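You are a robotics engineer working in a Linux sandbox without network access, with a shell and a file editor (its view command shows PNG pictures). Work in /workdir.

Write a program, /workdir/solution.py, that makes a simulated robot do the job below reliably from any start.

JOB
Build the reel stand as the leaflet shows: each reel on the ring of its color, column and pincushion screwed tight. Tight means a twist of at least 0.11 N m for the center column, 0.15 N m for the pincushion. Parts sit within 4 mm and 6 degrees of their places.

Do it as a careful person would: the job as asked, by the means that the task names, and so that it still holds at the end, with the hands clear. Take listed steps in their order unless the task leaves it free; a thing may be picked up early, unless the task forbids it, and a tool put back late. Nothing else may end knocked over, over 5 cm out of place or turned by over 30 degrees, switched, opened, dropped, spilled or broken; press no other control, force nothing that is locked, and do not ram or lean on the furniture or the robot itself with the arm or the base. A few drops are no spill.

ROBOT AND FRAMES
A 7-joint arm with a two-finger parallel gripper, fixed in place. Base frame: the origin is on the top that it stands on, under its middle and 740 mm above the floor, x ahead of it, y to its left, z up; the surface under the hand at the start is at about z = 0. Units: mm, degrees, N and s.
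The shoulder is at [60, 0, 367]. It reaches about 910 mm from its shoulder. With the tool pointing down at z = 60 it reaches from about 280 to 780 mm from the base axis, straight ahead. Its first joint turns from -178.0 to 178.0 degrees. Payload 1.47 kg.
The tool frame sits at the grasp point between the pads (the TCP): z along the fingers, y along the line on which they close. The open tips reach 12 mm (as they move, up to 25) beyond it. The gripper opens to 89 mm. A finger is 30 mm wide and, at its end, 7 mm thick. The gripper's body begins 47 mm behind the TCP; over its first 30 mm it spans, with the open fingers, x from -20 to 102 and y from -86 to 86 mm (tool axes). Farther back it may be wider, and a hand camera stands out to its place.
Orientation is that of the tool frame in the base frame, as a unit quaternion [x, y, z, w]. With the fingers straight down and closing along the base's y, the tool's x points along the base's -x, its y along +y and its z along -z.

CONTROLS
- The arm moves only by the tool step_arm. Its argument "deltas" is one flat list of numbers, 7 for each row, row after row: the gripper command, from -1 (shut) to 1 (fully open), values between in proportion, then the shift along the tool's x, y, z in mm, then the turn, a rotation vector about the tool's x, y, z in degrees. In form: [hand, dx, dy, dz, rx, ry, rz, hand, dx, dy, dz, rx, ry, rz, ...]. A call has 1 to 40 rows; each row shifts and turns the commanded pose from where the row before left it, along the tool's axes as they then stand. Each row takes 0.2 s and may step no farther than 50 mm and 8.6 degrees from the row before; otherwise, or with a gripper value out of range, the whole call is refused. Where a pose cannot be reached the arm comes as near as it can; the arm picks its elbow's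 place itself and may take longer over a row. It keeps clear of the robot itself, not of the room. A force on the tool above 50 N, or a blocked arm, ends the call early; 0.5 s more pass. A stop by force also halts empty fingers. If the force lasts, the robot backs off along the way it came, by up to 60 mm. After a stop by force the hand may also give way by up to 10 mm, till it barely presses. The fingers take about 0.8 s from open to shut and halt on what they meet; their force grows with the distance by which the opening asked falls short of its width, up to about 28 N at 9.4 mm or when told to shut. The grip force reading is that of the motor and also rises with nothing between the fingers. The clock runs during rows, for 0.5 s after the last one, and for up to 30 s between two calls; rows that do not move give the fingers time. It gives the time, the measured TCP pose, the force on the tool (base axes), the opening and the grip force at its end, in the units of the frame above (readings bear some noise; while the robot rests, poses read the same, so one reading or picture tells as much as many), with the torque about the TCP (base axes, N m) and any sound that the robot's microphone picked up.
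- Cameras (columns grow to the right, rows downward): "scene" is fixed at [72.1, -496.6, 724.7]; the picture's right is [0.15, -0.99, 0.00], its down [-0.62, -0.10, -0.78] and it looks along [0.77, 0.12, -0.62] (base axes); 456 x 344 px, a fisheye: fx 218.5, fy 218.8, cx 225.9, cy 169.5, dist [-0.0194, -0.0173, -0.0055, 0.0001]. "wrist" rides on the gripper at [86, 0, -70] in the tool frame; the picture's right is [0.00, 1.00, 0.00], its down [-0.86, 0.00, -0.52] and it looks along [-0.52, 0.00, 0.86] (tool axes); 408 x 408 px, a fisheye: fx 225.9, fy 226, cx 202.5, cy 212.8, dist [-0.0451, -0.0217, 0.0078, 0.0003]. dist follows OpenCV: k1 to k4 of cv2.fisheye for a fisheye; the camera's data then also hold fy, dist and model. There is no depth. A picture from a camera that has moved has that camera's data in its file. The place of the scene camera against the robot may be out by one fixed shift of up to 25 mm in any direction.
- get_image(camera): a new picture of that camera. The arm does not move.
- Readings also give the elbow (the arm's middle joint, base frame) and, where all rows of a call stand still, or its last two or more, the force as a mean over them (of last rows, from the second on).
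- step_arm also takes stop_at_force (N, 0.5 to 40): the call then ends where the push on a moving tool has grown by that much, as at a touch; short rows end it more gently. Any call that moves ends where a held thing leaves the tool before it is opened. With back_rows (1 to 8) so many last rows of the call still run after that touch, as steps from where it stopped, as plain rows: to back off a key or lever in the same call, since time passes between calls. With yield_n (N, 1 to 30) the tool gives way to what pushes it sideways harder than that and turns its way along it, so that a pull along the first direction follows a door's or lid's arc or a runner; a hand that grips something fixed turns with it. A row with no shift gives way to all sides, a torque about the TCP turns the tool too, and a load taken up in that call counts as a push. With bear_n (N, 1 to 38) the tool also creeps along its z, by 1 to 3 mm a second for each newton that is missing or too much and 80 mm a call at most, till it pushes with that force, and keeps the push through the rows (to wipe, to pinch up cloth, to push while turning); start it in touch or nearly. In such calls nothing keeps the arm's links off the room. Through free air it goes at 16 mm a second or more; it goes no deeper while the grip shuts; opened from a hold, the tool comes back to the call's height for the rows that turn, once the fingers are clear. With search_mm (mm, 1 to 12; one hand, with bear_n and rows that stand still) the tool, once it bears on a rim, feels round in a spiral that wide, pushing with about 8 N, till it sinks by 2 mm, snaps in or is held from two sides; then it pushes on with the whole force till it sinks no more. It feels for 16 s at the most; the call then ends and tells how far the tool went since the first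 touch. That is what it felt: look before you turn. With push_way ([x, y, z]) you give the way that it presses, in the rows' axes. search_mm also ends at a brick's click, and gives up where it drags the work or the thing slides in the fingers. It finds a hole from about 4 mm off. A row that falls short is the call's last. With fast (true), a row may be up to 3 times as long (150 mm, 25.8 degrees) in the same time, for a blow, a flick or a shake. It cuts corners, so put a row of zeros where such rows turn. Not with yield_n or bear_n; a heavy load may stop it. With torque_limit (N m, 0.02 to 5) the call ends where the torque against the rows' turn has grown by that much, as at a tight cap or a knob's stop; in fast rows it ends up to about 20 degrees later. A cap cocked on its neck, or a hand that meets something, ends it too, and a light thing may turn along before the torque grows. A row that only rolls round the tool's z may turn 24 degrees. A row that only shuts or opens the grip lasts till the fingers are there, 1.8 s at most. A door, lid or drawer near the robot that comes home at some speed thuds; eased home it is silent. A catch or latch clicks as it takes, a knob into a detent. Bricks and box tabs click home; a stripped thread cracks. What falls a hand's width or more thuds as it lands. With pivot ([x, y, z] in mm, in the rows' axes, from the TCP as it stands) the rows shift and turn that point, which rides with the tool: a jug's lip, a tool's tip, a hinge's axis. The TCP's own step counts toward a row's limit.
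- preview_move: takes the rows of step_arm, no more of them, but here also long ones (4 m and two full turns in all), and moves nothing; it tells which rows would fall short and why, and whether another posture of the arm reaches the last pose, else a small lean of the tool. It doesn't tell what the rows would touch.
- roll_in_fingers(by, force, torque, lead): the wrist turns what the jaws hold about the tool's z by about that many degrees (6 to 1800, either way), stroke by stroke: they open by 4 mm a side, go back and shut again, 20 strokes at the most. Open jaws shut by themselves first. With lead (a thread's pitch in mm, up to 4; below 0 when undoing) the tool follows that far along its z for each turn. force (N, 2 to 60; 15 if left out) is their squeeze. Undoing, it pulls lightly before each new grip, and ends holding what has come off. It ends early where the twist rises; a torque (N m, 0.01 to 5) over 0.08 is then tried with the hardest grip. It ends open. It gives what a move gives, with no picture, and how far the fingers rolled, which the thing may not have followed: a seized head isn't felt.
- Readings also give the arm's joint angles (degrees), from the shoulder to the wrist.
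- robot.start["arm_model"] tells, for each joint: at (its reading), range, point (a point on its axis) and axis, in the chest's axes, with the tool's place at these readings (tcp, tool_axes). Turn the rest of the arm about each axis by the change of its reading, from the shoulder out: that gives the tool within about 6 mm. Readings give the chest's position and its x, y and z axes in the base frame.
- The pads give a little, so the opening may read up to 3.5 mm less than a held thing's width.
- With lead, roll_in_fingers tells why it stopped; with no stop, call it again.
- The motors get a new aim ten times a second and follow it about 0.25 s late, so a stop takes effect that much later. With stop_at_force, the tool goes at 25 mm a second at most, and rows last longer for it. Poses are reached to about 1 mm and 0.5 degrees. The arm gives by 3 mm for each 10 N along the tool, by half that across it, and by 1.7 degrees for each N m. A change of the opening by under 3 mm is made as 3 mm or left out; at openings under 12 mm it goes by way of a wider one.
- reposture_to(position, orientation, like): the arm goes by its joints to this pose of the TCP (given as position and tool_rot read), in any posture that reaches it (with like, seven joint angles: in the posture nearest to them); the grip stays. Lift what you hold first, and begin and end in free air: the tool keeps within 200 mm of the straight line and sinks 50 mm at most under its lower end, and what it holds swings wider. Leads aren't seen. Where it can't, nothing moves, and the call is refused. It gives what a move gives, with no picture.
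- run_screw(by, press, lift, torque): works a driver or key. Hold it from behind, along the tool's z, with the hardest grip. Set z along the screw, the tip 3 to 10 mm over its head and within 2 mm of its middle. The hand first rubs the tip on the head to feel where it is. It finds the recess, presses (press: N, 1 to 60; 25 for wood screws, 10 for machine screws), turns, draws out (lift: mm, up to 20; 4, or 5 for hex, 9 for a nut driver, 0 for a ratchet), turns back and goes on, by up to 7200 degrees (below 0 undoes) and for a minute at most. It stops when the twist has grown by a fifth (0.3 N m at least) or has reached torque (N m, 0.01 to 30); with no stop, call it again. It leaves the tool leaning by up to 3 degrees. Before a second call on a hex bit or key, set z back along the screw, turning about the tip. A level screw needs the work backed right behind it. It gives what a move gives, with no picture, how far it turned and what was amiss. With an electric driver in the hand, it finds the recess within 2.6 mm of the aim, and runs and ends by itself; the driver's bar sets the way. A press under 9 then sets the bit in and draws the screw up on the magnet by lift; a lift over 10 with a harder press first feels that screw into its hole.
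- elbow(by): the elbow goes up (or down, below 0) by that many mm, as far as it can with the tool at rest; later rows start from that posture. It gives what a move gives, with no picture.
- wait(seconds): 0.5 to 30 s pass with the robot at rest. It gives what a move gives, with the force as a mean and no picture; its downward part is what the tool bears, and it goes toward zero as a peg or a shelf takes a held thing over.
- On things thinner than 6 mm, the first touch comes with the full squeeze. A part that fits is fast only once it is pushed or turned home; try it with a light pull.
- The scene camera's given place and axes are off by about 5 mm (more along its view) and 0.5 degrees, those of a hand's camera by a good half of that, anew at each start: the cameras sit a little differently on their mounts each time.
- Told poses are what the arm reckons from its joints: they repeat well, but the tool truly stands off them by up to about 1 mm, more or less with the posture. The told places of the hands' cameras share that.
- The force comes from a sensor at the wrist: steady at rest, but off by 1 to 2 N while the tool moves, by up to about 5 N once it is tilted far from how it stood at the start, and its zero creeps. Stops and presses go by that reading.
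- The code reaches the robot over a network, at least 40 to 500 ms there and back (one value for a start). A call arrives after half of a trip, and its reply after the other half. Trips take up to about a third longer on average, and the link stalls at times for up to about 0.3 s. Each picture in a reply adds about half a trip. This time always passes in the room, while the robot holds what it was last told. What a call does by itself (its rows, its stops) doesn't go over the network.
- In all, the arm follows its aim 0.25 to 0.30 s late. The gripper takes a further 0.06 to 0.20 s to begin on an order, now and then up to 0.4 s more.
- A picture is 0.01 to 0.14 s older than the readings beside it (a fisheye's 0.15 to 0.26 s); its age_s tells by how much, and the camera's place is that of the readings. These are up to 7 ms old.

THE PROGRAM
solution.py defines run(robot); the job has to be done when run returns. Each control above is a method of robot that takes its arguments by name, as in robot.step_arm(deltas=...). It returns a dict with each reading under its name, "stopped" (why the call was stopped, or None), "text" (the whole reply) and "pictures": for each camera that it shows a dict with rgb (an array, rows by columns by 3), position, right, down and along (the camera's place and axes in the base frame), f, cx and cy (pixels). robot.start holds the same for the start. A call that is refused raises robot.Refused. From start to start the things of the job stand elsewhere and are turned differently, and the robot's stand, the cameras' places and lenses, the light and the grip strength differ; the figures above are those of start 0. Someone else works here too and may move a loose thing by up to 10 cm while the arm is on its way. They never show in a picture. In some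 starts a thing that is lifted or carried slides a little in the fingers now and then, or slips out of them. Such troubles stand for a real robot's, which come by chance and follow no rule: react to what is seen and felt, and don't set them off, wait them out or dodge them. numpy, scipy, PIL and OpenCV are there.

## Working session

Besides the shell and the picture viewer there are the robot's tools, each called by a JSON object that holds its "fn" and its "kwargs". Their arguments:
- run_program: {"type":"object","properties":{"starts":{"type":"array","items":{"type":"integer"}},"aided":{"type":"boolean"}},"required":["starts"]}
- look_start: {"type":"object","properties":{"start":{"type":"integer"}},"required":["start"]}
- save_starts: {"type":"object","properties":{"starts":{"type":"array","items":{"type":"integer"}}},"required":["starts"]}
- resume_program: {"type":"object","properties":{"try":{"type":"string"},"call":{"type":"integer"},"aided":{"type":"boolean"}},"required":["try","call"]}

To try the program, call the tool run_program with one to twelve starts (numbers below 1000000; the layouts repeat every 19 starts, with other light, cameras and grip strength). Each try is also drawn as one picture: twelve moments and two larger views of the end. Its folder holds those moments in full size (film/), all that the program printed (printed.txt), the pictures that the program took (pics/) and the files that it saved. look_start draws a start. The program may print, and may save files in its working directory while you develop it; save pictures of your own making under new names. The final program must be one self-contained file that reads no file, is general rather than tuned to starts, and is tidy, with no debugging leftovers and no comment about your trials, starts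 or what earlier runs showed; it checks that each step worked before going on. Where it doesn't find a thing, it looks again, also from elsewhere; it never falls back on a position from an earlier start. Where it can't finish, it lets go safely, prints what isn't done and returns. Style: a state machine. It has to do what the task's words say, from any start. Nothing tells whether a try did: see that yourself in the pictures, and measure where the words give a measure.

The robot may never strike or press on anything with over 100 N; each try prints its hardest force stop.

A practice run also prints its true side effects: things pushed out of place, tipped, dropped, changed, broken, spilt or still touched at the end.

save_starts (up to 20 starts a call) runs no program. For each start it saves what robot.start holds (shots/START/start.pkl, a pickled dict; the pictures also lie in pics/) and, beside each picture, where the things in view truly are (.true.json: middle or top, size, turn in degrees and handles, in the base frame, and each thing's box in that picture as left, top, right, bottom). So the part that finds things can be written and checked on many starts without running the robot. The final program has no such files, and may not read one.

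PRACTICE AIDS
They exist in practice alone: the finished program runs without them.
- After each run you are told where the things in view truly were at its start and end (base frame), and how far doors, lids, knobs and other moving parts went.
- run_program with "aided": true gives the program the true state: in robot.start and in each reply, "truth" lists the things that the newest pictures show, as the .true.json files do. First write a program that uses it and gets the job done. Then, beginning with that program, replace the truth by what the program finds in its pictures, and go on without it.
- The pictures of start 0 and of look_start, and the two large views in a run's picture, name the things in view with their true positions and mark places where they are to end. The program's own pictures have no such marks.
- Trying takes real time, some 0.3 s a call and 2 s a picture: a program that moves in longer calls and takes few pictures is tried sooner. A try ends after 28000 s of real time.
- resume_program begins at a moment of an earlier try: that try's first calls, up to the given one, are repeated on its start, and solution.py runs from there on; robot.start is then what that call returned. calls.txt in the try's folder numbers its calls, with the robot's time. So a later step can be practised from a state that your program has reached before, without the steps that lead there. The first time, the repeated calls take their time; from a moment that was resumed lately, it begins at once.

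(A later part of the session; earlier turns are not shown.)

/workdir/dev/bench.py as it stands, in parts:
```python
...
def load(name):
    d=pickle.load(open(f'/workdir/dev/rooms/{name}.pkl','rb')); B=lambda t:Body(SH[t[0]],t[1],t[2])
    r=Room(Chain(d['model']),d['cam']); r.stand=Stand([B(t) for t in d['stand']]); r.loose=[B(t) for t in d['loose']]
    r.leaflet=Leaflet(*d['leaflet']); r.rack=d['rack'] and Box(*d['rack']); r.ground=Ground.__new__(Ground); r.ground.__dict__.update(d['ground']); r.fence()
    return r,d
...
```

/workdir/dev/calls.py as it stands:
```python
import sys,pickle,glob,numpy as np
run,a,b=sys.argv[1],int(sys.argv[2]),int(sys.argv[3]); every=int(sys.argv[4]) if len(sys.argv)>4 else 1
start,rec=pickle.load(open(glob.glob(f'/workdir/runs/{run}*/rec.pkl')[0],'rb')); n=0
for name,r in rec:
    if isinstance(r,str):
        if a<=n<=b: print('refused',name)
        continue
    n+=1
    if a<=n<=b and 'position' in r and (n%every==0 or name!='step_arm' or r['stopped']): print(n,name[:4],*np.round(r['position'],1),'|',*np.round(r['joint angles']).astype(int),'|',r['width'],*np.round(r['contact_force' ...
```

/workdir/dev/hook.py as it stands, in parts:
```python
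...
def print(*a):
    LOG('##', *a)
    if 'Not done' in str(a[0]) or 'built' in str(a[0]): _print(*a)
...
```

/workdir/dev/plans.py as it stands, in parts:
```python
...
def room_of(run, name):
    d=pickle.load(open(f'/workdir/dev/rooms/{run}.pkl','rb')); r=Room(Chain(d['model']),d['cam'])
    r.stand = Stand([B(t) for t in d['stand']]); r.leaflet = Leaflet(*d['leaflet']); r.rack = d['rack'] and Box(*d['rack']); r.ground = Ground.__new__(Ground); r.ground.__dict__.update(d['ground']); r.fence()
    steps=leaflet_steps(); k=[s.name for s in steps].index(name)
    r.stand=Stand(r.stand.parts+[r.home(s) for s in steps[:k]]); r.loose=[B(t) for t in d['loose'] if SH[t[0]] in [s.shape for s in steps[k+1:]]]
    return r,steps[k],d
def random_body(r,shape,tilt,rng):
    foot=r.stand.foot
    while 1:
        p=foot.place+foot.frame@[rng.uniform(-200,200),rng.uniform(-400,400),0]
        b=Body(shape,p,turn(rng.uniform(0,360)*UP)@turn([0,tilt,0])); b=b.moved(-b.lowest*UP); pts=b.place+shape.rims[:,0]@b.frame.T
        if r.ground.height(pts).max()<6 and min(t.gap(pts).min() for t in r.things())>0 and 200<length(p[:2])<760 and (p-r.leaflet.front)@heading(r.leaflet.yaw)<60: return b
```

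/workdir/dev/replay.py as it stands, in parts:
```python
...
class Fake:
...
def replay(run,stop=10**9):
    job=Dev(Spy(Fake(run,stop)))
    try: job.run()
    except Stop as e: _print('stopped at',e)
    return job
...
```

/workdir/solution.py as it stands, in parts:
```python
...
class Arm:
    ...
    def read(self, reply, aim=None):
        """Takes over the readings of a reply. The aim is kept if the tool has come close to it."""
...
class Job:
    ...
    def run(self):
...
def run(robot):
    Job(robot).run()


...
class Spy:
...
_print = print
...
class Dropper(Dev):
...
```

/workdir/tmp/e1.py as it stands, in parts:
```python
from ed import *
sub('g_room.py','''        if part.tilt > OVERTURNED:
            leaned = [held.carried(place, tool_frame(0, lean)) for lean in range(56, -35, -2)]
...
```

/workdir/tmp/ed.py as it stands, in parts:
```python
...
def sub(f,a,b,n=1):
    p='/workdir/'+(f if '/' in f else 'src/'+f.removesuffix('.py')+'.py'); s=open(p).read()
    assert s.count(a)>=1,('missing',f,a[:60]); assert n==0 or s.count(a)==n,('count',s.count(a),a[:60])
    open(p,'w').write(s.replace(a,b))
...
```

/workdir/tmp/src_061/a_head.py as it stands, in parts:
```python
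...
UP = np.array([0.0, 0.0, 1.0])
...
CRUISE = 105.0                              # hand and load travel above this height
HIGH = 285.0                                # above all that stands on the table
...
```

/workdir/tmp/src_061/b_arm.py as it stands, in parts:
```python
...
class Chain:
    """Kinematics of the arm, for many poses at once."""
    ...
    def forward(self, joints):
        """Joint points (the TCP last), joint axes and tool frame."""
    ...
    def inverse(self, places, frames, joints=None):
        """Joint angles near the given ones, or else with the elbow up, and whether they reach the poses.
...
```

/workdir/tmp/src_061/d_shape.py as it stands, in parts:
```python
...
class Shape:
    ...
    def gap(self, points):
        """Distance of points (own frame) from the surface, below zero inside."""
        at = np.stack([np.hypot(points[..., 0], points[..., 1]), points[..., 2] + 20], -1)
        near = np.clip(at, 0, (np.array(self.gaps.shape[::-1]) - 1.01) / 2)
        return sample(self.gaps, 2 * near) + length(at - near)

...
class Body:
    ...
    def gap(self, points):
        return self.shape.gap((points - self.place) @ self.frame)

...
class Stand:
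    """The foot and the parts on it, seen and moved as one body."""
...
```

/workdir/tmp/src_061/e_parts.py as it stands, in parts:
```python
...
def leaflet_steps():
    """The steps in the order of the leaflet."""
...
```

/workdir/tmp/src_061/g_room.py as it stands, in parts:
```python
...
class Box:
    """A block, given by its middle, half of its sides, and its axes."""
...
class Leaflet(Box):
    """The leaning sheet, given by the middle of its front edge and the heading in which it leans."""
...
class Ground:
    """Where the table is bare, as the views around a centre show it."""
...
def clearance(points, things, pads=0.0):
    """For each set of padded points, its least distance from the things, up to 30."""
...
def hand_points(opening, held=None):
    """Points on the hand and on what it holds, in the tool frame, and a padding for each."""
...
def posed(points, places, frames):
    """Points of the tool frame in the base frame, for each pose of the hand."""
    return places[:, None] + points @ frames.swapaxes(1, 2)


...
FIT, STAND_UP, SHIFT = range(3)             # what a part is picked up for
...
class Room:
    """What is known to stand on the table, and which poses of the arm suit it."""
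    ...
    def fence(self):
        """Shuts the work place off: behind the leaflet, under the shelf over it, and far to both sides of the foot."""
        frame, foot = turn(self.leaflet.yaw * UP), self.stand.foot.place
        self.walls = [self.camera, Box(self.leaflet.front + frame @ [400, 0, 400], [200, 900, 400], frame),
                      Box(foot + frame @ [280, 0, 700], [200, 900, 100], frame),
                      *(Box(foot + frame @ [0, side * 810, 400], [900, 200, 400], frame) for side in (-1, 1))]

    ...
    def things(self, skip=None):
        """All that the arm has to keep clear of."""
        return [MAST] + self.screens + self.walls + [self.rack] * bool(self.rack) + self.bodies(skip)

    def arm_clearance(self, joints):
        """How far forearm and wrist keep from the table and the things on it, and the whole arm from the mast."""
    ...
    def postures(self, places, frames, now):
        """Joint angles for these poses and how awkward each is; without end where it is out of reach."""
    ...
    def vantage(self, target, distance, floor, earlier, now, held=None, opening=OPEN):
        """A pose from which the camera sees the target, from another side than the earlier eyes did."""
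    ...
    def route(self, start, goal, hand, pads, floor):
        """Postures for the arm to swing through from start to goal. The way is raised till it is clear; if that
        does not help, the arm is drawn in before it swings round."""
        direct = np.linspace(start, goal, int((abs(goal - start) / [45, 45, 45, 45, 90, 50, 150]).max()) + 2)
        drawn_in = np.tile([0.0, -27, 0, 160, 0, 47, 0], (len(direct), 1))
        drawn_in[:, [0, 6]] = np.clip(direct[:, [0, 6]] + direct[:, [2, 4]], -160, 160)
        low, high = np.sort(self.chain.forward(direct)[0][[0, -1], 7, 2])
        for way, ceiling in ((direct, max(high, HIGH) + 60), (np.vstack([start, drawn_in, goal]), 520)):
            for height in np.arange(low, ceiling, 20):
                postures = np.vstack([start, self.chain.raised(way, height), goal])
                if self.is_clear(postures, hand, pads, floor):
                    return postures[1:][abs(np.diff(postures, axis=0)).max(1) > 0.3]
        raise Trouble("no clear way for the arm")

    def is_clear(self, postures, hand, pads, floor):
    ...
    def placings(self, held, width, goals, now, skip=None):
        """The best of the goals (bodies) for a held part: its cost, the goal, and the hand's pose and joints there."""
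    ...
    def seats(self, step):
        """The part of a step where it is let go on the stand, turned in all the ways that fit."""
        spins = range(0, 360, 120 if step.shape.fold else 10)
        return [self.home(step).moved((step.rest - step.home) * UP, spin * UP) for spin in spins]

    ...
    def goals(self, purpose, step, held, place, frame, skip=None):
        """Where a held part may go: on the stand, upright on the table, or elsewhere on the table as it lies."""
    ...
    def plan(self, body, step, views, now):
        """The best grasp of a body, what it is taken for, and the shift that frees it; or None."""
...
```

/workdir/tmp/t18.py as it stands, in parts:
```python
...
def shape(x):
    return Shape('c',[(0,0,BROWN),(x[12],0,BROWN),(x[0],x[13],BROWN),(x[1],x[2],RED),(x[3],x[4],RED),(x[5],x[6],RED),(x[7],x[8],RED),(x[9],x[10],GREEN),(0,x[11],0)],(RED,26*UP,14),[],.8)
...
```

```bash
cd /workdir; python3 dev/calls.py 061_start182 1040 1058 | cut -c1-330; cat dev/l.sh; cat dev/plans.py; cat dev/roomdump.py; cat dev/hook.py
```

```text
1040 step 405.5 -18.1 86.8 | -3 11 0 154 0 15 57 | 19.2 -1 -1 0 
1041 repo 405.3 -17.8 167.0 | -3 -6 0 154 0 32 57 | 19.2 -1 -1 1 
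1042 repo 366.1 39.9 166.8 | 8 -13 0 161 0 32 -30 | 19.2 -1 -1 0 
1043 repo 316.0 81.6 167.0 | 16 -22 2 168 1 33 -118 | 19.2 -1 -1 0 
1044 repo 316.0 81.5 132.4 | 16 -12 1 170 1 23 -118 | 19.2 -1 -1 0 
1045 step 316.3 81.5 108.5 | 16 -5 1 169 1 16 -118 | 19.2 -1 -1 0 
1046 step 316.0 81.4 108.6 | 16 -5 1 170 1 16 -118 | 19.2 -1 -1 0 
1048 step 315.9 82.8 80.8 | 16 3 1 169 0 8 -117 | 19.2 -1 -1 0 
1049 step 315.6 82.8 80.6 | 16 3 1 169 0 8 -117 | 19.2 -1 0 1 
1051 step 315.7 82.8 80.7 | 16 3 1 169 0 8 -117 | 19.2 -1 0 0 
1052 step 316.1 82.7 54.1 | 17 12 1 167 0 1 -116 | 19.2 -1 -1 0 in row 15: the force on the tool passed it
1053 step 316.4 82.7 54.0 | 17 12 1 167 0 1 -116 | 19.2 -1 -1 1 
1055 step 316.3 82.7 54.0 | 17 12 1 167 0 1 -116 | 19.2 -1 -1 1 
1056 step 316.5 82.8 54.2 | 17 12 1 167 0 1 -116 | 26.9 -1 -1 0 
1057 step 316.5 82.8 54.2 | 17 12 1 167 0 1 -116 | 26.9 -1 -1 0 
1058 step 316.2 82.7 104.5 | 16 -4 2 169 1 15 -118 | 26.9 -1 -1 0 
#!/bin/sh
# l.sh run pattern lines
awk "/$2/{p=1} p" /workdir/runs/$1*/log.txt | grep -v "match refit_loose" | sed 's/: the force on the tool changed by as much as was aske\?d\?//; s/stop step_arm stopped in/stop/; s/-0\. /0 /g; s/0\. /0 /g; s/-\?0\.\]/0]/g; s/  */ /g; s/true in tool/tt/' | cut -c1-150 | head -${3:-30}
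exec(open('/workdir/dev/replay.py').read())
SH = {s.name: s for s in [FOOT, COLUMN, ROD, THIMBLE, PLATE, CUSHION, *REELS.values()]}; B = lambda t: Body(SH[t[0]], t[1], t[2])
def room_of(run, name):
    d=pickle.load(open(f'/workdir/dev/rooms/{run}.pkl','rb')); r=Room(Chain(d['model']),d['cam'])
    r.stand = Stand([B(t) for t in d['stand']]); r.leaflet = Leaflet(*d['leaflet']); r.rack = d['rack'] and Box(*d['rack']); r.ground = Ground.__new__(Ground); r.ground.__dict__.update(d['ground']); r.fence()
    steps=leaflet_steps(); k=[s.name for s in steps].index(name)
    r.stand=Stand(r.stand.parts+[r.home(s) for s in steps[:k]]); r.loose=[B(t) for t in d['loose'] if SH[t[0]] in [s.shape for s in steps[k+1:]]]
    return r,steps[k],d
def random_body(r,shape,tilt,rng):
    foot=r.stand.foot
    while 1:
        p=foot.place+foot.frame@[rng.uniform(-200,200),rng.uniform(-400,400),0]
        b=Body(shape,p,turn(rng.uniform(0,360)*UP)@turn([0,tilt,0])); b=b.moved(-b.lowest*UP); pts=b.place+shape.rims[:,0]@b.frame.T
        if r.ground.height(pts).max()<6 and min(t.gap(pts).min() for t in r.things())>0 and 200<length(p[:2])<760 and (p-r.leaflet.front)@heading(r.leaflet.yaw)<60: return b
"""roomdump.py RUN [call]: replays a run with its own source and dumps the room as plain data."""
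import sys,os,glob,pickle; os.environ['REPLAY']='1'
RUN=sys.argv[1]; STOP=int(sys.argv[2]) if len(sys.argv)>2 else None
exec(open(f'/workdir/runs/{RUN}/solution.py').read())
exec('class Stop'+open('/workdir/dev/replay.py').read().split('class Stop')[1])
if STOP is None: STOP=int([l for l in open(f'/workdir/runs/{RUN}/log.txt') if 'begin_step' in l][0][1:].split()[0])
job=replay(RUN+'/../'+RUN,STOP); r=job.room; B=lambda b:(b.shape.name,b.place,b.frame)
d=dict(leaflet=(r.leaflet.front,r.leaflet.yaw),stand=[B(b) for b in r.stand.parts],loose=[B(b) for b in r.loose],rack=r.rack and (r.rack.middle,r.rack.half,r.rack.frame),
  ground=dict(r.ground.__dict__),model=job.robot.start['arm_model'],cam=job.robot.start['pictures']['scene']['position'],joints=job.arm.joints,mount=job.mount,hue=getattr(job,'hue',np.array([.135,-.24])),left=len(job.steps))
os.makedirs('/workdir/dev/rooms',exist_ok=True); pickle.dump(d,open(f'/workdir/dev/rooms/{RUN}'+(f'_{sys.argv[2]}' if len(sys.argv)>2 else '')+'.pkl','wb')); _print(RUN,len(r.loose))


# ================= dev hook =================
HELD = []; RESUME = None
import copy, pickle, time, traceback, sys, os
np.set_printoptions(precision=1, suppress=True, linewidth=200)
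class Spy:
    def __init__(s, robot):
        s.r, s.start, s.Refused, s.rec, s.truth, s.t, s.n = robot, robot.start, robot.Refused, [], robot.start.get('truth'), 0, 0
    def __getattr__(s, name):
        f = getattr(s.r, name)
        def call(**k):
            try: o = f(**k)
            except s.Refused as e:
                s.rec.append((name, str(e))); LOG('   REFUSED', name, str(e)[:80]); raise
            s.n += 1; s.t = o.get('t', s.t); r = dict(o)
            if o.get('pictures'):
                s.truth = o.get('truth'); r['pictures'] = {c: dict(p, rgb=cv2.imencode('.png', p['rgb'])[1]) for c, p in o['pictures'].items()}
            if o.get('stopped'): LOG('   stop', name, o['stopped'][:70], np.array(o['position']), np.array(o['contact_force']), np.round(o['wrist_torque'], 2).tolist(), o['width'])
            for l in o.get('text', '').split('\n'):
                if 'sound' in l or 'heard' in l or 'rolled' in l: LOG('   ', l[:160])
            s.rec.append((name, r)); return o
        return call
LINES = []
def LOG(*a):
    LINES.append(' '.join(f'{x:.2f}' if isinstance(x, float) else str(x) for x in a))
    if os.environ.get('ECHO'): sys.__stdout__.write(LINES[-1] + '\n')
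TN = {'foot': 'stand foot', 'centre column': 'center column', 'rod': 'brass rod', 'thimble': 'thimble', 'top plate': 'top plate', 'pincushion': 'pincushion'}
def vs_truth(spy, b):
    L = [t for t in spy.truth or [] if t['name'] == TN.get(b.shape.name, 'cotton reel')]
    if not L: return ''
    c = b.middle + 7.5 * UP * (b.shape is FOOT); t = min(L, key=lambda t: length(c - t['centre']))
    return f"T{c - t['centre']} tilt {b.tilt:.0f}/{t['tilt']}"
def in_tool(spy, arm, b):
    L = [t for t in spy.truth or [] if t['name'] == TN.get(b.shape.name, 'cotton reel')]
    if not L: return ''
    t = min(L, key=lambda t: length(b.middle - t['centre'])); return (t['centre'] - arm.place) @ arm.frame
_print = print
def print(*a):
    LOG('##', *a)
    if 'Not done' in str(a[0]) or 'built' in str(a[0]): _print(*a)
class Dev(Job):
    def run(self):
        state = self.resumed() if RESUME else self.find_foot
        while state:
            LOG(f'[{self.robot.n} {self.robot.t:.0f}s]', state.__name__, self.steps[0].name if self.steps else '')
            try: state = state()
            except Exception as trouble:
                if not isinstance(trouble, (Trouble, self.robot.Refused)): LOG(traceback.format_exc()); _print(traceback.format_exc()[-500:])
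                state = None if state == self.park else self.note(trouble)
        print(f"Not done: {', '.join(step.name for step in self.steps)}." if self.steps else "The reel stand is built.")
    def resumed(self):
        d, r = RESUME, self.room; SH = {s.name: s for s in [FOOT, COLUMN, ROD, THIMBLE, PLATE, CUSHION, *REELS.values()]}; B = lambda t: Body(SH[t[0]], t[1], t[2])
        r.stand = Stand([B(t) for t in d['stand']]); r.loose = [B(t) for t in d['loose']] + [B(t) for t in d.get('extra', [])]
        r.leaflet = Leaflet(*d['leaflet']); r.rack = d['rack'] and Box(*d['rack']); r.ground = Ground.__new__(Ground); r.ground.__dict__.update(d['ground']); r.fence()
        self.hue = d.get('hue', np.array([.135, -.24])); self.mount, self.floor, self.steps = d['mount'], CRUISE, self.steps[-d['left']:]; LOG('  mount', np.round(self.mount, 2).tolist())
        self.arm.hand = float(np.clip(2 * self.arm.width / OPEN - 1, -1, 1))
        if 'prepare' in d: exec(d['prepare'], globals(), dict(self=self))
        if d.get('held'): self.held, self.arm.hand = Body(self.step.shape, *d['held']), -1.0
        if d.get('only'): self.steps = self.steps[:d['only']]
        return getattr(self, d.get('state', 'begin_step'))
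    def measure_foot(self):
        r = Job.measure_foot(self); LOG('  hue', self.hue.round(2).tolist()); LOG('  mount', np.round(self.mount, 2).tolist(), len(self.views), vs_truth(self.robot, self.room.stand.foot), [(l.front, round(l.yaw)) for l in self.room.screens[1:]]); return r
    def survey(self):
        r = Job.survey(self); LOG('  loose', [(b.shape.name[:4], b.middle.round().astype(int).tolist(), round(b.tilt)) for b in self.room.loose]); return r
    def pick(self):
        LOG('  part', self.part.middle, vs_truth(self.robot, self.part))
        r = Job.pick(self)
        if self.held: LOG('  held', self.held.middle, round(angle(self.held.axis, -UP), 1), 'w', self.arm.width, 'purpose', self.purpose, self.arm.joints.round())
        else: LOG('## DRAG')
        return r
    def refit_held(self, view):
        h = self.held; p = Job.refit_held(self, view); tt = in_tool(self.robot, self.arm, p)
        HELD.append((self.robot.n, self.step.name, h.place, h.frame, self.mount, 1))
        if len(tt) and length(tt - h.middle) > 2.3: LOG('## SLID', (tt - h.middle).round().astype(int), 'left %.0f' % length(tt - self.held.middle))
        elif len(tt) and length(tt - self.held.middle) > 2.3: LOG('## BADFIT', (tt - self.held.middle).round().astype(int))
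        LOG('  inhand', self.held.middle - h.middle, turn_between(np.eye(3), self.held.frame @ h.frame.T), 'm', float(match(p, [view])[0]), vs_truth(self.robot, p)); return p
    def refit_stand(self, views, others=()):
        s = self.room.stand; ok = Job.refit_stand(self, views, others); n = self.room.stand
        LOG('  stand', (n.middle - s.middle)[:2], round(turn_between(s.foot.frame, n.foot.frame)[2], 1), 'm', float(match(n, views, [*others, *self.room.loose])[0]), ok, vs_truth(self.robot, n.foot)); return ok
    def refit_rods(self, views):
        Job.refit_rods(self, views); R = [r for r in self.room.stand.parts if r.shape is ROD]
        if R: LOG('  rods', *[f'{(r.top - r.place)[:2]} {vs_truth(self.robot, r)}' for r in R])
    def gauge(self, goal):
        h = self.held; Job.gauge(self, goal); LOG('## GAUGE', (self.held.place - h.place).round(1))
    def lower(self, goal, mouth):
        Job.lower(self, goal, mouth); LOG('  lower: mouth', mouth[:2], 'above', float(self.held.carried(self.arm.place, self.arm.frame).place[2] - self.step.rest))
    def let_go(self):
        LOG('  letgo', self.held.carried(self.arm.place, self.arm.frame).place if self.held else '', self.arm.joints.round()); Job.let_go(self)
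_find = find
def find(shape, *a, **k):
    r = _find(shape, *a, **k); LOG('   find', shape.name, [(round(float(s), 2), b.middle.round().astype(int).tolist(), round(b.tilt)) for s, b in r[:3]]); return r
_match = match
def match(body, views, *a, **k):
    r = _match(body, views, *a, **k); f = sys._getframe(1).f_code.co_name
    if f in ('pick', 'check', 'review', 'refit_loose') and len(r) == 1: LOG('   match', f, body.shape.name, float(r[0]))
    return r
_loose_match = loose_match
def loose_match(body, views, *a, **k):
    r = _loose_match(body, views, *a, **k); f = sys._getframe(1).f_code.co_name
    if f in ('pick', 'refit_loose') and len(r) == 1: LOG('   match', f, body.shape.name, float(r[0]))
    return r
def run(robot):
    if RESUME: robot.start.update(arm_model=RESUME['model'], pictures={'scene': {'position': RESUME['cam']}})
    spy = Spy(robot); t0 = time.process_time()
    try: (Dropper if DROPS else Dev)(spy).run()
    except Exception:
        LOG(traceback.format_exc()); _print(traceback.format_exc()[-700:])
    LOG('cpu', round(time.process_time() - t0))
    if not os.environ.get('REPLAY'):
        open('log.txt', 'w').write('\n'.join(LINES) + '\n'); pickle.dump((robot.start, spy.rec), open('rec.pkl', 'wb')); pickle.dump(HELD, open('held.pkl', 'wb'))
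DROPS = None
class Dropper(Dev):
    since = 0
    def over(self):
        if self.robot.n - max(self.since, 0) < DROPS.get('cap', 300) or self.held: return False
        LOG('## FAIL', self.step.name, 'truth', [(t['centre'], t['tilt']) for t in self.robot.truth or [] if t['name'] == TN.get(self.step.shape.name, 'cotton reel')]); return True
    def next_part(self):
        name = self.steps.pop(0).name; gone = {'centre column': ['top plate', 'pincushion'], 'top plate': ['pincushion']}.get(name, [name[12:]] * name.startswith('rod'))
        if DROPS.get('fit'): self.steps = [s for s in self.steps if s.name not in gone]
        self.room.failed = []; return self.begin_step if self.steps else self.park
    current = None
    def begin_step(self):
        if self.steps and self.step is not self.current:
            self.current, self.since = self.step, self.robot.n; self.left = DROPS['n'] * (self.step.name in DROPS.get('drop', DROPS['steps']))
        return Dev.begin_step(self)
    def locate(self): return self.next_part() if self.over() else Dev.locate(self)
    def give_up(self):
        LOG('## FAIL gave up', self.step.name); Dev.give_up(self); self.held = None; return self.next_part()
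    def survey(self):
        r = Dev.survey(self); DROPS.setdefault('steps', [s.name for s in self.steps]); self.steps = [s for s in self.steps if s.name in DROPS['steps']]
        self.rng = np.random.default_rng(int(abs(self.mount[0]) * 1e6)); return r
    def insert(self):
        if not self.left:
            if DROPS.get('fit'): return Dev.insert(self)
            LOG('## OK', self.step.name, 'after', self.step.failures, 'failures', self.robot.n - self.since, 'calls'); self.purpose = STAND_UP; self.set_down(); return self.next_part()
        arm, room, foot = self.arm, self.room, self.room.stand.foot
        for _ in range(200):
            p = foot.place + foot.frame @ [self.rng.uniform(-100, 170), self.rng.uniform(-330, 330), 0]
            if not 330 < length(p[:2]) < 650 or room.leaflet.gap(p + 100 * UP) < 70: continue
            yaws = np.arange(0, 360, 30.); F = tool_frame(yaws, 0 * yaws); P = np.tile(p + (170 + self.held.place[2] * .5) * UP, (12, 1))
            J, c = room.postures(P, F, arm.joints); c = np.where(room.hand_clearance(P, F, OPEN) > 25, c, np.inf); k = c.argmin()
            if c[k] < 3: break
        way = unit(np.cross(UP, p - SHOULDER)) * self.rng.choice([-1, 1])
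        self.go(P[k], F[k], J[k]); arm.move(arm.place - 30 * way)
        arm.hand = float(2 * (self.step.width + 12) / OPEN - 1); arm.follow([(arm.place + 80 * way, arm.aim[1])], self.rng.uniform(20, 45)); arm.grip(0)
        self.left -= 1; LOG('## DROP', self.step.name, p[:2].round(), 'after', self.step.failures, 'failures', self.robot.n - self.since, 'calls'); self.since = self.robot.n; self.step.failures = 0; room.failed = []
        raise Trouble('dropped on purpose')
```

```bash
cd /workdir; grep -n "passed its\|passed it" runs/061_start182/log.txt | head; awk '/^\[103[0-9] /{p=1} p' runs/061_start182/log.txt | grep -v "match refit_loose" | head -30 | cut -c1-220; python3 - <<'E'
import pickle
s,rec=pickle.load(open('/workdir/runs/061_start182/rec.pkl','rb'))
rec=[r for r in rec if not isinstance(r[1],str)]
print(rec[1051][1]['text'])
E
```

```text
366:   stop step_arm stopped in row 15: the force on the tool passed its limit at 50 N (the [316.1  82.7  54.1] [-1.2 -0.7  0.2] [0.1, -0.14, 0.01] 19.20
t: 1476.1
position: [316.1, 82.7, 54.1]
tool_rot: [0.386, 0.923, 0.0, -0.002]
contact_force: [-1.2, -0.7, 0.2]
wrist_torque: [0.1, -0.14, 0.01]
width: 19.2
grip_force: 28.0
joint angles: [16.8, 12.0, 0.8, 167.3, -0.5, 0.8, -116.5]
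elbow: [167.1, 33.0, 642.9]
joints allow a turn about the tool's z of: [350.0, -110.0]
chest position: [0.0, -0.1, 367.0]
chest axes: [[1.0, 0.0, 0.0], [0.0, 1.0, 0.0], [0.0, 0.0, 1.0]]
stops so far: 1, the hardest at 50 N
stopped in row 15: the force on the tool passed its limit at 50 N (the readings are from after the stop); the commanded pose is now the measured one
```

```bash
cd /workdir; grep -n "no clear way" runs/061_start185/log.txt | head -3; n=$(grep -n "no clear way" runs/061_start185/log.txt | head -1 | cut -d: -f1); sed -n "$((n-14)),$((n+6))p" runs/061_start185/log.txt | cut -c1-200; cat dev/replay.py
```

```text
203:## rod for the blue reel: no clear way for the arm
206:## rod for the blue reel: no clear way for the arm
209:## rod for the blue reel: no clear way for the arm
  stand [-0.   0.2] 0.20 m 0.95 True T[-0.3 -0.4 -0.4] tilt 0/0
   find rod [(0.25, [262, 234, 51], 0), (0.2, [305, 269, 53], 3), (0.16, [290, 218, 51], 2)]
[565 1025s] locate rod for the blue reel
[565 1025s] seek rod for the blue reel
   find rod [(0.36, [411, 463, 29], 91), (0.29, [96, 86, 16], 72), (0.24, [156, 171, 52], 4)]
[574 1045s] locate rod for the blue reel
   find rod [(0.62, [415, 510, 6], 89), (0.08, [292, 413, 50], 2), (0.06, [440, 498, 58], 4)]
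[585 1071s] locate rod for the blue reel
   find rod [(0.61, [415, 509, 5], 91), (0.23, [436, 504, 56], 3), (0.16, [371, 526, 57], 2)]
[594 1086s] pick rod for the blue reel
  part [415.4 509.5   5.3] T[ 0.4 -0.5 -0.7] tilt 91/90
   match pick rod 0.82
  held [18.   0.  39.6] 59.90 w 5.40 purpose 0 [  38.   66.    9.   60.   20.   70. -128.]
[606 1111s] insert rod for the blue reel
## rod for the blue reel: no clear way for the arm
[606 1111s] recover rod for the blue reel
[608 1116s] insert rod for the blue reel
## rod for the blue reel: no clear way for the arm
[608 1116s] recover rod for the blue reel
[610 1120s] insert rod for the blue reel
## rod for the blue reel: no clear way for the arm
"""replay(run) runs the current source on the recorded replies; stop=call number raises Stop and returns the job."""
import sys,os,glob,pickle; os.environ['REPLAY']='1'
sys.path.insert(0,'/workdir/dev'); from mont import mont
exec(''.join(open(f).read() for f in sorted(glob.glob('/workdir/src/*.py'))+['/workdir/dev/hook.py']))
exec(open('/workdir/dev/data.py').read().split("def draw")[1].split("NAMES")[0].join(["def draw",""]))
View.__init__.__defaults__=(np.array([.135,-.24]),)
class Stop(BaseException): pass
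class Fake:
    class Refused(Exception): pass
    def __init__(s,run,stop=10**9):
        s.start,s.rec=pickle.load(open(glob.glob(f'/workdir/runs/{run}*/rec.pkl')[0],'rb')); s.k=0; s.n=0; s.stop=stop
    def __getattr__(s,name):
        def call(**k):
            if s.n>=s.stop or s.k>=len(s.rec) or s.rec[s.k][0]!=name: raise Stop(f'{s.n} {name}')
            r=s.rec[s.k][1]; s.k+=1
            if isinstance(r,str): raise s.Refused(r)
            s.n+=1
            if r.get('pictures'): r=dict(r,pictures={c:dict(p,rgb=cv2.imdecode(p['rgb'],1)) for c,p in r['pictures'].items()})
            return r
        return call
def replay(run,stop=10**9):
    job=Dev(Spy(Fake(run,stop)))
    try: job.run()
    except Stop as e: _print('stopped at',e)
    return job
def pictures(run):
    """call number -> (picture, width, place, frame, truth)"""
    f=Fake(run); out={}; n=0; last=f.start
    for name,r in f.rec:
        if isinstance(r,str): continue
        n+=1
        if 'width' in r: last=r
        if r.get('pictures'):
            p=r['pictures']['wrist']; out[n]=(dict(p,rgb=cv2.imdecode(p['rgb'],1)),last['width'],np.array(last['position']),Rotation.from_quat(last['tool_rot']).as_matrix(),r.get('truth'))
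    return out
def mount_of(run):
    return np.array(eval([l for l in open(glob.glob(f'/workdir/runs/{run}*/log.txt')[0]) if l.startswith('  mount')][-1].split('mount')[1].split(']')[0]+']'))
```

```bash
cd /workdir; export OMP_NUM_THREADS=1; tail -1 runs/061_start185/solution.py; cat > tmp/t110.py <<'E'
import sys,os,glob,pickle; os.environ['REPLAY']='1'
RUN=sys.argv[1]; STOP=int(sys.argv[2])
exec(open(f'/workdir/runs/{RUN}/solution.py').read())
exec('class Stop'+open('/workdir/dev/replay.py').read().split('class Stop')[1])
job=Dropper(Spy(Fake(RUN+'/../'+RUN,STOP)))
try: job.run()
except Stop as e: _print('stopped at',e)
r=job.room; B=lambda b:(b.shape.name,b.place,b.frame)
d=dict(leaflet=(r.leaflet.front,r.leaflet.yaw),stand=[B(b) for b in r.stand.parts],loose=[B(b) for b in r.loose],rack=r.rack and (r.rack.middle,r.rack.half,r.rack.frame),
  ground=dict(r.ground.__dict__),model=job.robot.start['arm_model'],cam=job.robot.start['pictures']['scene']['position'],joints=job.arm.joints,mount=job.mount,hue=job.hue,left=len(job.steps),held=job.held and B(job.held),width=job.arm.width,place=job.arm.place,frame=job.arm.frame,part=job.part and B(job.part),failed=r.failed)
pickle.dump(d,open(f'/workdir/dev/rooms/{RUN}_{STOP}.pkl','wb')); _print(RUN,len(r.loose),job.arm.joints)
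E
time python3 tmp/t110.py 061_start185 606
```

```text
DROPS = dict(n=1, cap=400, fit=True, drop=['centre column','rod for the blue reel','green reel','blue reel','thimble','top plate','pincushion'])
stopped at 606 step_arm
061_start185 6 [  37.7   66.1    8.8   60.5   20.5   70.5 -127.8]
real	2m12.909s
user	2m11.251s
sys	0m0.642s
```

```bash
cd /workdir; export OMP_NUM_THREADS=1; cat > tmp/t111.py <<'E'
exec(open('/workdir/dev/plans.py').read())
def load(name):
    d=pickle.load(open(f'/workdir/dev/rooms/{name}.pkl','rb')); r=Room(Chain(d['model']),d['cam'])
    r.stand = Stand([B(t) for t in d['stand']]); r.leaflet = Leaflet(*d['leaflet']); r.rack = d['rack'] and Box(*d['rack']); r.ground = Ground.__new__(Ground); r.ground.__dict__.update(d['ground']); r.fence()
    r.loose=[B(t) for t in d['loose']]; return r,leaflet_steps()[-d['left']],d
if __name__=='__main__':
    r,step,d=load('061_start185_606'); held=B(d['held']); now=d['joints']
    _print(r.stand.foot.place, r.leaflet.front, r.leaflet.yaw, d['place'])
    cost,goal,place,frame,joints=r.placings(held,step.width,r.seats(step),now); _print(cost,place,joints)
    hand,pads=hand_points(d['width'],held); place=place+(step.entry-step.rest+40)*UP
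    above=np.clip(CRUISE-(place+hand@frame.T)[:,2].min(),0,50)*UP
    goal=r.chain.inverse((place+above)[None],frame[None],joints[None])[0][0]; _print(goal)
    def is_clear(self, postures, hand, pads, floor):
        path = np.linspace(postures[:-1], postures[1:], 12, axis=1).reshape(-1, 7)
        links, _, frames = self.chain.forward(path)
        swept = posed(hand, links[:, 7], frames)
        a=self.arm_clearance(path); w=clearance(swept, self.walls, pads) + 20
        gaps = clearance(swept, [thing for thing in self.things() if thing not in self.walls], pads)
        _print(len(postures),'floor %.0f'%swept[12:-12, :, 2].min(),'arm',a[[0,-1]],a.min().round(),a.argmin(),'wall',w[[0,-1]],w.min().round(),w.argmin(),'g',gaps[[0,-1]],gaps.min().round(),gaps.argmin())
        return False
    Room.is_clear=is_clear
    try: r.route(now,goal,hand,pads,CRUISE)
    except Trouble: pass
E
python3 tmp/t111.py
```

```text
[228.7 229.6  -0. ] [411.5  -1.9   0. ] 356.1789983620821 [448.6 496.7  64.5]
1.6907203798349457 [220.9 172.2  88.9] [ -4.1  22.5   7.9 156.2  61.2  58.    3.3]
[ -5.1  -3.3   6.7 162.6  53.5  71.6  18.9]
6 floor 35 arm [30. 30.] -15.0 32 wall [50. 50.] 44.0 18 g [30. 30.] -1.0 31
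6 floor 55 arm [30. 30.] -15.0 32 wall [50. 50.] 45.0 18 g [30. 30.] -1.0 31
6 floor 75 arm [30. 30.] -15.0 32 wall [50. 50.] 45.0 18 g [30. 30.] -1.0 31
6 floor 94 arm [30. 30.] -15.0 32 wall [50. 50.] 45.0 18 g [30. 30.] -1.0 31
6 floor 105 arm [30. 30.] -16.0 31 wall [50. 50.] 45.0 18 g [30. 30.] 2.0 31
6 floor 105 arm [30. 30.] -17.0 31 wall [50. 50.] 46.0 18 g [30. 30.] 5.0 31
6 floor 105 arm [30. 30.] -19.0 30 wall [50. 50.] 46.0 18 g [30. 30.] 12.0 31
6 floor 125 arm [30. 30.] -21.0 28 wall [50. 50.] 46.0 19 g [30. 30.] 22.0 31
6 floor 146 arm [30. 30.] -24.0 27 wall [50. 50.] 46.0 19 g [30. 30.] 30.0 0
6 floor 167 arm [30. 30.] -26.0 31 wall [50. 50.] 46.0 19 g [30. 30.] 30.0 0
6 floor 188 arm [30. 30.] -34.0 30 wall [50. 50.] 46.0 19 g [30. 30.] 30.0 0
6 floor 208 arm [30. 30.] -41.0 29 wall [50. 50.] 47.0 19 g [30. 30.] 30.0 0
6 floor 226 arm [30. 30.] -47.0 28 wall [50. 50.] 47.0 19 g [30. 30.] 30.0 0
6 floor 244 arm [30. 30.] -54.0 27 wall [50. 50.] 48.0 19 g [30. 30.] 30.0 58
6 floor 262 arm [30. 30.] -59.0 26 wall [50. 50.] 49.0 19 g [30. 30.] 29.0 58
8 floor 35 arm [30. 30.] 8.0 18 wall [50. 50.] 50.0 0 g [30. 30.] 30.0 0
8 floor 55 arm [30. 30.] 6.0 17 wall [50. 50.] 50.0 0 g [30. 30.] 30.0 0
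8 floor 75 arm [30. 30.] 2.0 17 wall [50. 50.] 50.0 0 g [30. 30.] 30.0 0
8 floor 90 arm [30. 30.] -2.0 17 wall [50. 50.] 50.0 0 g [30. 30.] 30.0 0
8 floor 90 arm [30. 30.] -5.0 17 wall [50. 50.] 50.0 0 g [30. 30.] 30.0 0
8 floor 90 arm [30. 30.] -7.0 17 wall [50. 50.] 50.0 0 g [30. 30.] 30.0 0
8 floor 90 arm [30. 30.] -10.0 16 wall [50. 50.] 50.0 0 g [30. 30.] 30.0 0
8 floor 101 arm [30. 30.] -16.0 16 wall [50. 50.] 50.0 0 g [30. 30.] 30.0 0
8 floor 110 arm [30. 30.] -21.0 16 wall [50. 50.] 50.0 0 g [30. 30.] 30.0 0
8 floor 125 arm [30. 30.] -31.0 17 wall [50. 50.] 50.0 0 g [30. 30.] 30.0 0
8 floor 143 arm [30. 30.] -43.0 17 wall [50. 50.] 50.0 0 g [30. 30.] 30.0 0
8 floor 161 arm [30. 30.] -54.0 16 wall [50. 50.] 50.0 0 g [30. 30.] 30.0 0
8 floor 179 arm [30. 30.] -72.0 17 wall [50. 50.] 50.0 0 g [30. 30.] 30.0 0
8 floor 198 arm [30. 30.] -87.0 18 wall [50. 50.] 39.0 17 g [30. 30.] 30.0 82
8 floor 217 arm [30. 30.] -106.0 17 wall [50. 50.] 19.0 17 g [30. 30.] 29.0 82
8 floor 236 arm [30. 30.] -118.0 16 wall [50. 50.] 1.0 18 g [30. 30.] 29.0 82
8 floor 255 arm [30. 30.] -132.0 16 wall [50. 50.] -18.0 18 g [30. 30.] 28.0 82
8 floor 275 arm [30. 30.] -141.0 15 wall [50. 50.] -34.0 17 g [30. 30.] 28.0 82
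8 floor 295 arm [30. 30.] -140.0 15 wall [50. 50.] -43.0 17 g [30. 30.] 27.0 82
8 floor 316 arm [30. 30.] -155.0 14 wall [50. 50.] -58.0 16 g [30. 30.] 27.0 82
8 floor 336 arm [30. 30.] -156.0 13 wall [50. 50.] -73.0 16 g [30. 30.] 27.0 82
8 floor 358 arm [30. 30.] -155.0 11 wall [50. 50.] -85.0 17 g [30. 30.] 28.0 82
8 floor 379 arm [30. 30.] -153.0 15 wall [50. 50.] -85.0 16 g [30. 30.] 28.0 82
```

```bash
cd /workdir; export OMP_NUM_THREADS=1; cat > tmp/t112.py <<'E'
__name__='x'
exec(open('/workdir/tmp/t111.py').read())
r,step,d=load('061_start185_606'); held=B(d['held']); now=d['joints']
hand,pads=hand_points(d['width'],held); goal=np.array([-5.1,-3.3,6.7,162.6,53.5,71.6,18.9])
k=0
def is_clear(self, postures, hand, pads, floor):
    global k
    k+=1
    if k not in (8,24): return False
    _print(postures.round())
    path = np.linspace(postures[:-1], postures[1:], 12, axis=1).reshape(-1, 7)
    a=self.arm_clearance(path); i=a.argmin(); pts=self.chain.forward(path[i:i+1])[0][0]; _print(path[i],pts.round())
    _print([(type(t).__name__, t.middle.round(), t.gap(pts[3:]).min().round()) for t in self.things() if t.gap(pts[3:]).min()<100])
    return False
Room.is_clear=is_clear
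try: r.route(now,goal,hand,pads,CRUISE)
except Trouble: pass
E
python3 tmp/t112.py
```

```text
[[  38.   66.    9.   60.   20.   70. -128.]
 [  37.   52.    9.   63.   20.   80. -128.]
 [  23.   35.    8.   95.   32.   78.  -79.]
 [   8.   15.    7.  129.   42.   75.  -30.]
 [  -7.   -8.    7.  164.   54.   75.   19.]
 [  -5.   -3.    7.  163.   54.   72.   19.]]
[ 17.5  27.6   7.8 107.2  35.5  76.9 -61.1] [[ 60.   0. 367.]
 [ 60.   0. 367.]
 [190.  41. 627.]
 [231.  62. 602.]
 [498. 196. 418.]
 [498. 196. 418.]
 [499. 253. 308.]
 [407. 312. 206.]]
[('Leaflet', array([491.,  -7., 130.]), np.float64(98.0)), ('Box', array([508., 211., 700.]), np.float64(66.0))]
[[  38.   66.    9.   60.   20.   70. -128.]
 [  37.   50.    9.   63.   20.   82. -128.]
 [  46.  -27.    0.  160.    0.   47. -107.]
 [  32.  -27.    0.  160.    0.   47.  -47.]
 [  17.  -27.    0.  160.    0.   47.   12.]
 [   2.  -27.    0.  160.    0.   47.   72.]
 [  -9.  -13.    7.  165.   54.   79.   19.]
 [  -5.   -3.    7.  163.   54.   72.   19.]]
[  40.5   22.1    5.6   98.    13.    69.4 -120.3] [[ 60.   0. 367.]
 [ 60.   0. 367.]
 [144.  72. 638.]
 [177. 107. 619.]
 [409. 349. 515.]
 [409. 349. 515.]
 [438. 405. 409.]
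 [396. 415. 266.]]
[('Box', array([508., 211., 700.]), np.float64(85.0))]
```

```bash
cd /workdir/tmp; export OMP_NUM_THREADS=1; python3 - <<'E'
from ed import *
sub('g_room.py','''        drawn_in = np.tile([0.0, -27, 0, 160, 0, 47, 0], (len(direct), 1))
        drawn_in[:, [0, 6]] = np.clip(direct[:, [0, 6]] + direct[:, [2, 4]], -160, 160)
        low, high = np.sort(self.chain.forward(direct)[0][[0, -1], 7, 2])
        for way, ceiling in ((direct, max(high, HIGH) + 60), (np.vstack([start, drawn_in, goal]), 520)):
''','''        low, high = np.sort(self.chain.forward(direct)[0][[0, -1], 7, 2])
        ways = [(direct, max(high, HIGH) + 60)]
        for posture in ([0.0, -27, 0, 160, 0, 47, 0], [0.0, 0, 0, 155, 0, 25, 0]):
            drawn_in = np.tile(posture, (len(direct), 1))
            drawn_in[:, [0, 6]] = np.clip(direct[:, [0, 6]] + direct[:, [2, 4]], -160, 160)
            ways.append((np.vstack([start, drawn_in, goal]), 520))
        for way, ceiling in ways:
''',1)
sub('g_room.py','''does not help, the arm is drawn in before it swings round."""''','''does not help, the arm is drawn in, high or low, before it swings round."""''',1)
E
cd ..; python3 tmp/t111.py | tail -24 | head -12; cat tmp/t99.py | head -40; ls dev/rooms
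```

```text
8 floor 379 arm [30. 30.] -153.0 15 wall [50. 50.] -85.0 16 g [30. 30.] 28.0 82
8 floor 35 arm [30. 30.] 26.0 17 wall [50. 50.] 50.0 0 g [30. 30.] 5.0 52
8 floor 46 arm [30. 30.] 24.0 17 wall [50. 50.] 50.0 0 g [30. 30.] 5.0 52
8 floor 46 arm [30. 30.] 22.0 17 wall [50. 50.] 50.0 0 g [30. 30.] 5.0 52
8 floor 46 arm [30. 30.] 21.0 16 wall [50. 50.] 50.0 0 g [30. 30.] 5.0 52
8 floor 50 arm [30. 30.] 17.0 16 wall [50. 50.] 50.0 0 g [30. 30.] 9.0 52
8 floor 61 arm [30. 30.] 12.0 17 wall [50. 50.] 50.0 0 g [30. 30.] 19.0 52
8 floor 70 arm [30. 30.] 5.0 16 wall [50. 50.] 50.0 0 g [30. 30.] 28.0 52
8 floor 88 arm [30. 30.] -4.0 16 wall [50. 50.] 50.0 0 g [30. 30.] 30.0 0
8 floor 106 arm [30. 30.] -13.0 17 wall [50. 50.] 50.0 0 g [30. 30.] 30.0 0
8 floor 124 arm [30. 30.] -22.0 16 wall [50. 50.] 50.0 0 g [30. 30.] 30.0 0
8 floor 142 arm [30. 30.] -34.0 16 wall [50. 50.] 50.0 0 g [30. 30.] 30.0 0
exec(open('/workdir/dev/plans.py').read())
clutter=lambda views,points: np.zeros(len(points)); rng=np.random.default_rng(1)
for run in (160,161,163,164,165,166,167,169):
    r,step,d=room_of(f'059_start{run}','thimble'); out=[]
    for _ in range(2):
        b=random_body(r,THIMBLE,97,rng); step.pickups=0; p=r.plan(b,step,[],d['joints'])
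        if not p: continue
        g=p[0]; c,goal,*_=r.placings(g.held,step.width,r.goals(p[1],step,g.held,g.place,g.frame),d['joints']); step.pickups=1
        goal=goal.moved(-goal.lowest*UP); q=r.plan(goal,step,[],d['joints'])
        if not q: out.append(None); continue
        g=q[0]; line=g.held.place+np.outer(np.arange(22),g.held.axis); ins=np.minimum(15-abs(line[:,0]),tip_reach(step.width)-line[:,2])
        out.append((goal.middle[:2].round().tolist(),q[1],float(g.lean),round(float(ins.max()),1),int(ins.argmax()),int((ins>0).sum())))
    _print(run,out)
019_start35.pkl
019_start4.pkl
020_start1.pkl
020_start19.pkl
020_start3.pkl
020_start6.pkl
020_start8.pkl
021_start5.pkl
021_start7.pkl
021_start9.pkl
024_start13.pkl
024_start2.pkl
026_start10.pkl
026_start11.pkl
026_start12.pkl
026_start14.pkl
026_start14_114.pkl
026_start15.pkl
026_start17.pkl
026_start17_372.pkl
028_start21_852.pkl
032_start66_240.pkl
034_start73_614.pkl
036_start79_411.pkl
036_start81_171.pkl
042_start87_53.pkl
042_start93_677.pkl
055_start1002_636.pkl
059_start160.pkl
059_start161.pkl
059_start163.pkl
059_start164.pkl
059_start165.pkl
059_start166.pkl
059_start167.pkl
059_start169.pkl
060_start172.pkl
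060_start173.pkl
060_start174.pkl
060_start176.pkl
061_start185_606.pkl
```

```bash
cd /workdir; export OMP_NUM_THREADS=1; cat > tmp/t113.py <<'E'
# collects route problems (start, goal) from random drops
__name__='x'
exec(open('/workdir/tmp/t111.py').read())
clutter=lambda views,points: np.zeros(len(points)); rng=np.random.default_rng(int(sys.argv[1]))
out=[]; t0=time.time()
runs=[f'059_start{n}' for n in (160,161,163,164,165,166,167,169)]+[f'060_start{n}' for n in (172,173,174,176)]+['061_start185_606']
while time.time()-t0<420:
    run=runs[rng.integers(len(runs))]; name,tilt=[('rod for the blue reel',90),('rod for the blue reel',90),('thimble',97),('blue reel',90),('centre column',90),('pincushion',85)][rng.integers(6)]
    if run.endswith('606'):
        r,_,d=load(run); step=[s for s in leaflet_steps() if s.name==name][0]
        if name!='rod for the blue reel': continue
    else: r,step,d=room_of(run,name)
    b=random_body(r,step.shape,tilt,rng); r.loose.append(b); now=d['joints']
    try: v=r.vantage(b.middle,170,CRUISE,[],now)
    except Trouble: continue
    p=r.plan(b,step,[],v[2])
    if not p: continue
    g=p[0]
    def goal_of(place,frame,like,hand):
        above=np.clip(CRUISE-(place+hand@frame.T)[:,2].min(),0,50)*UP
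        return r.chain.inverse((place+above)[None],frame[None],like[None])[0][0]
    hand,pads=hand_points(g.opening)
    out.append((run,name,(b.place,b.frame),True,v[2],goal_of(g.place-45*g.frame[:,2],g.frame,g.joints,hand),hand,pads))
    r.loose.remove(b); hand,pads=hand_points(step.width,g.held)
    j0=r.chain.inverse((g.place+35*UP)[None],g.frame[None],g.joints[None])[0][0]
    c,goal,place,frame,joints=r.placings(g.held,step.width,r.goals(p[1],step,g.held,g.place,g.frame),j0)
    up=(step.entry-step.rest+40) if p[1]==FIT else 35
    out.append((run,name,(b.place,b.frame),False,j0,goal_of(place+up*UP,frame,joints,hand),hand,pads))
pickle.dump(out,open(f'/workdir/tmp/routes{sys.argv[1]}.pkl','wb')); _print(len(out))
E
python3 tmp/t113.py 1 & python3 tmp/t113.py 2; wait
```

```text
586
574
```

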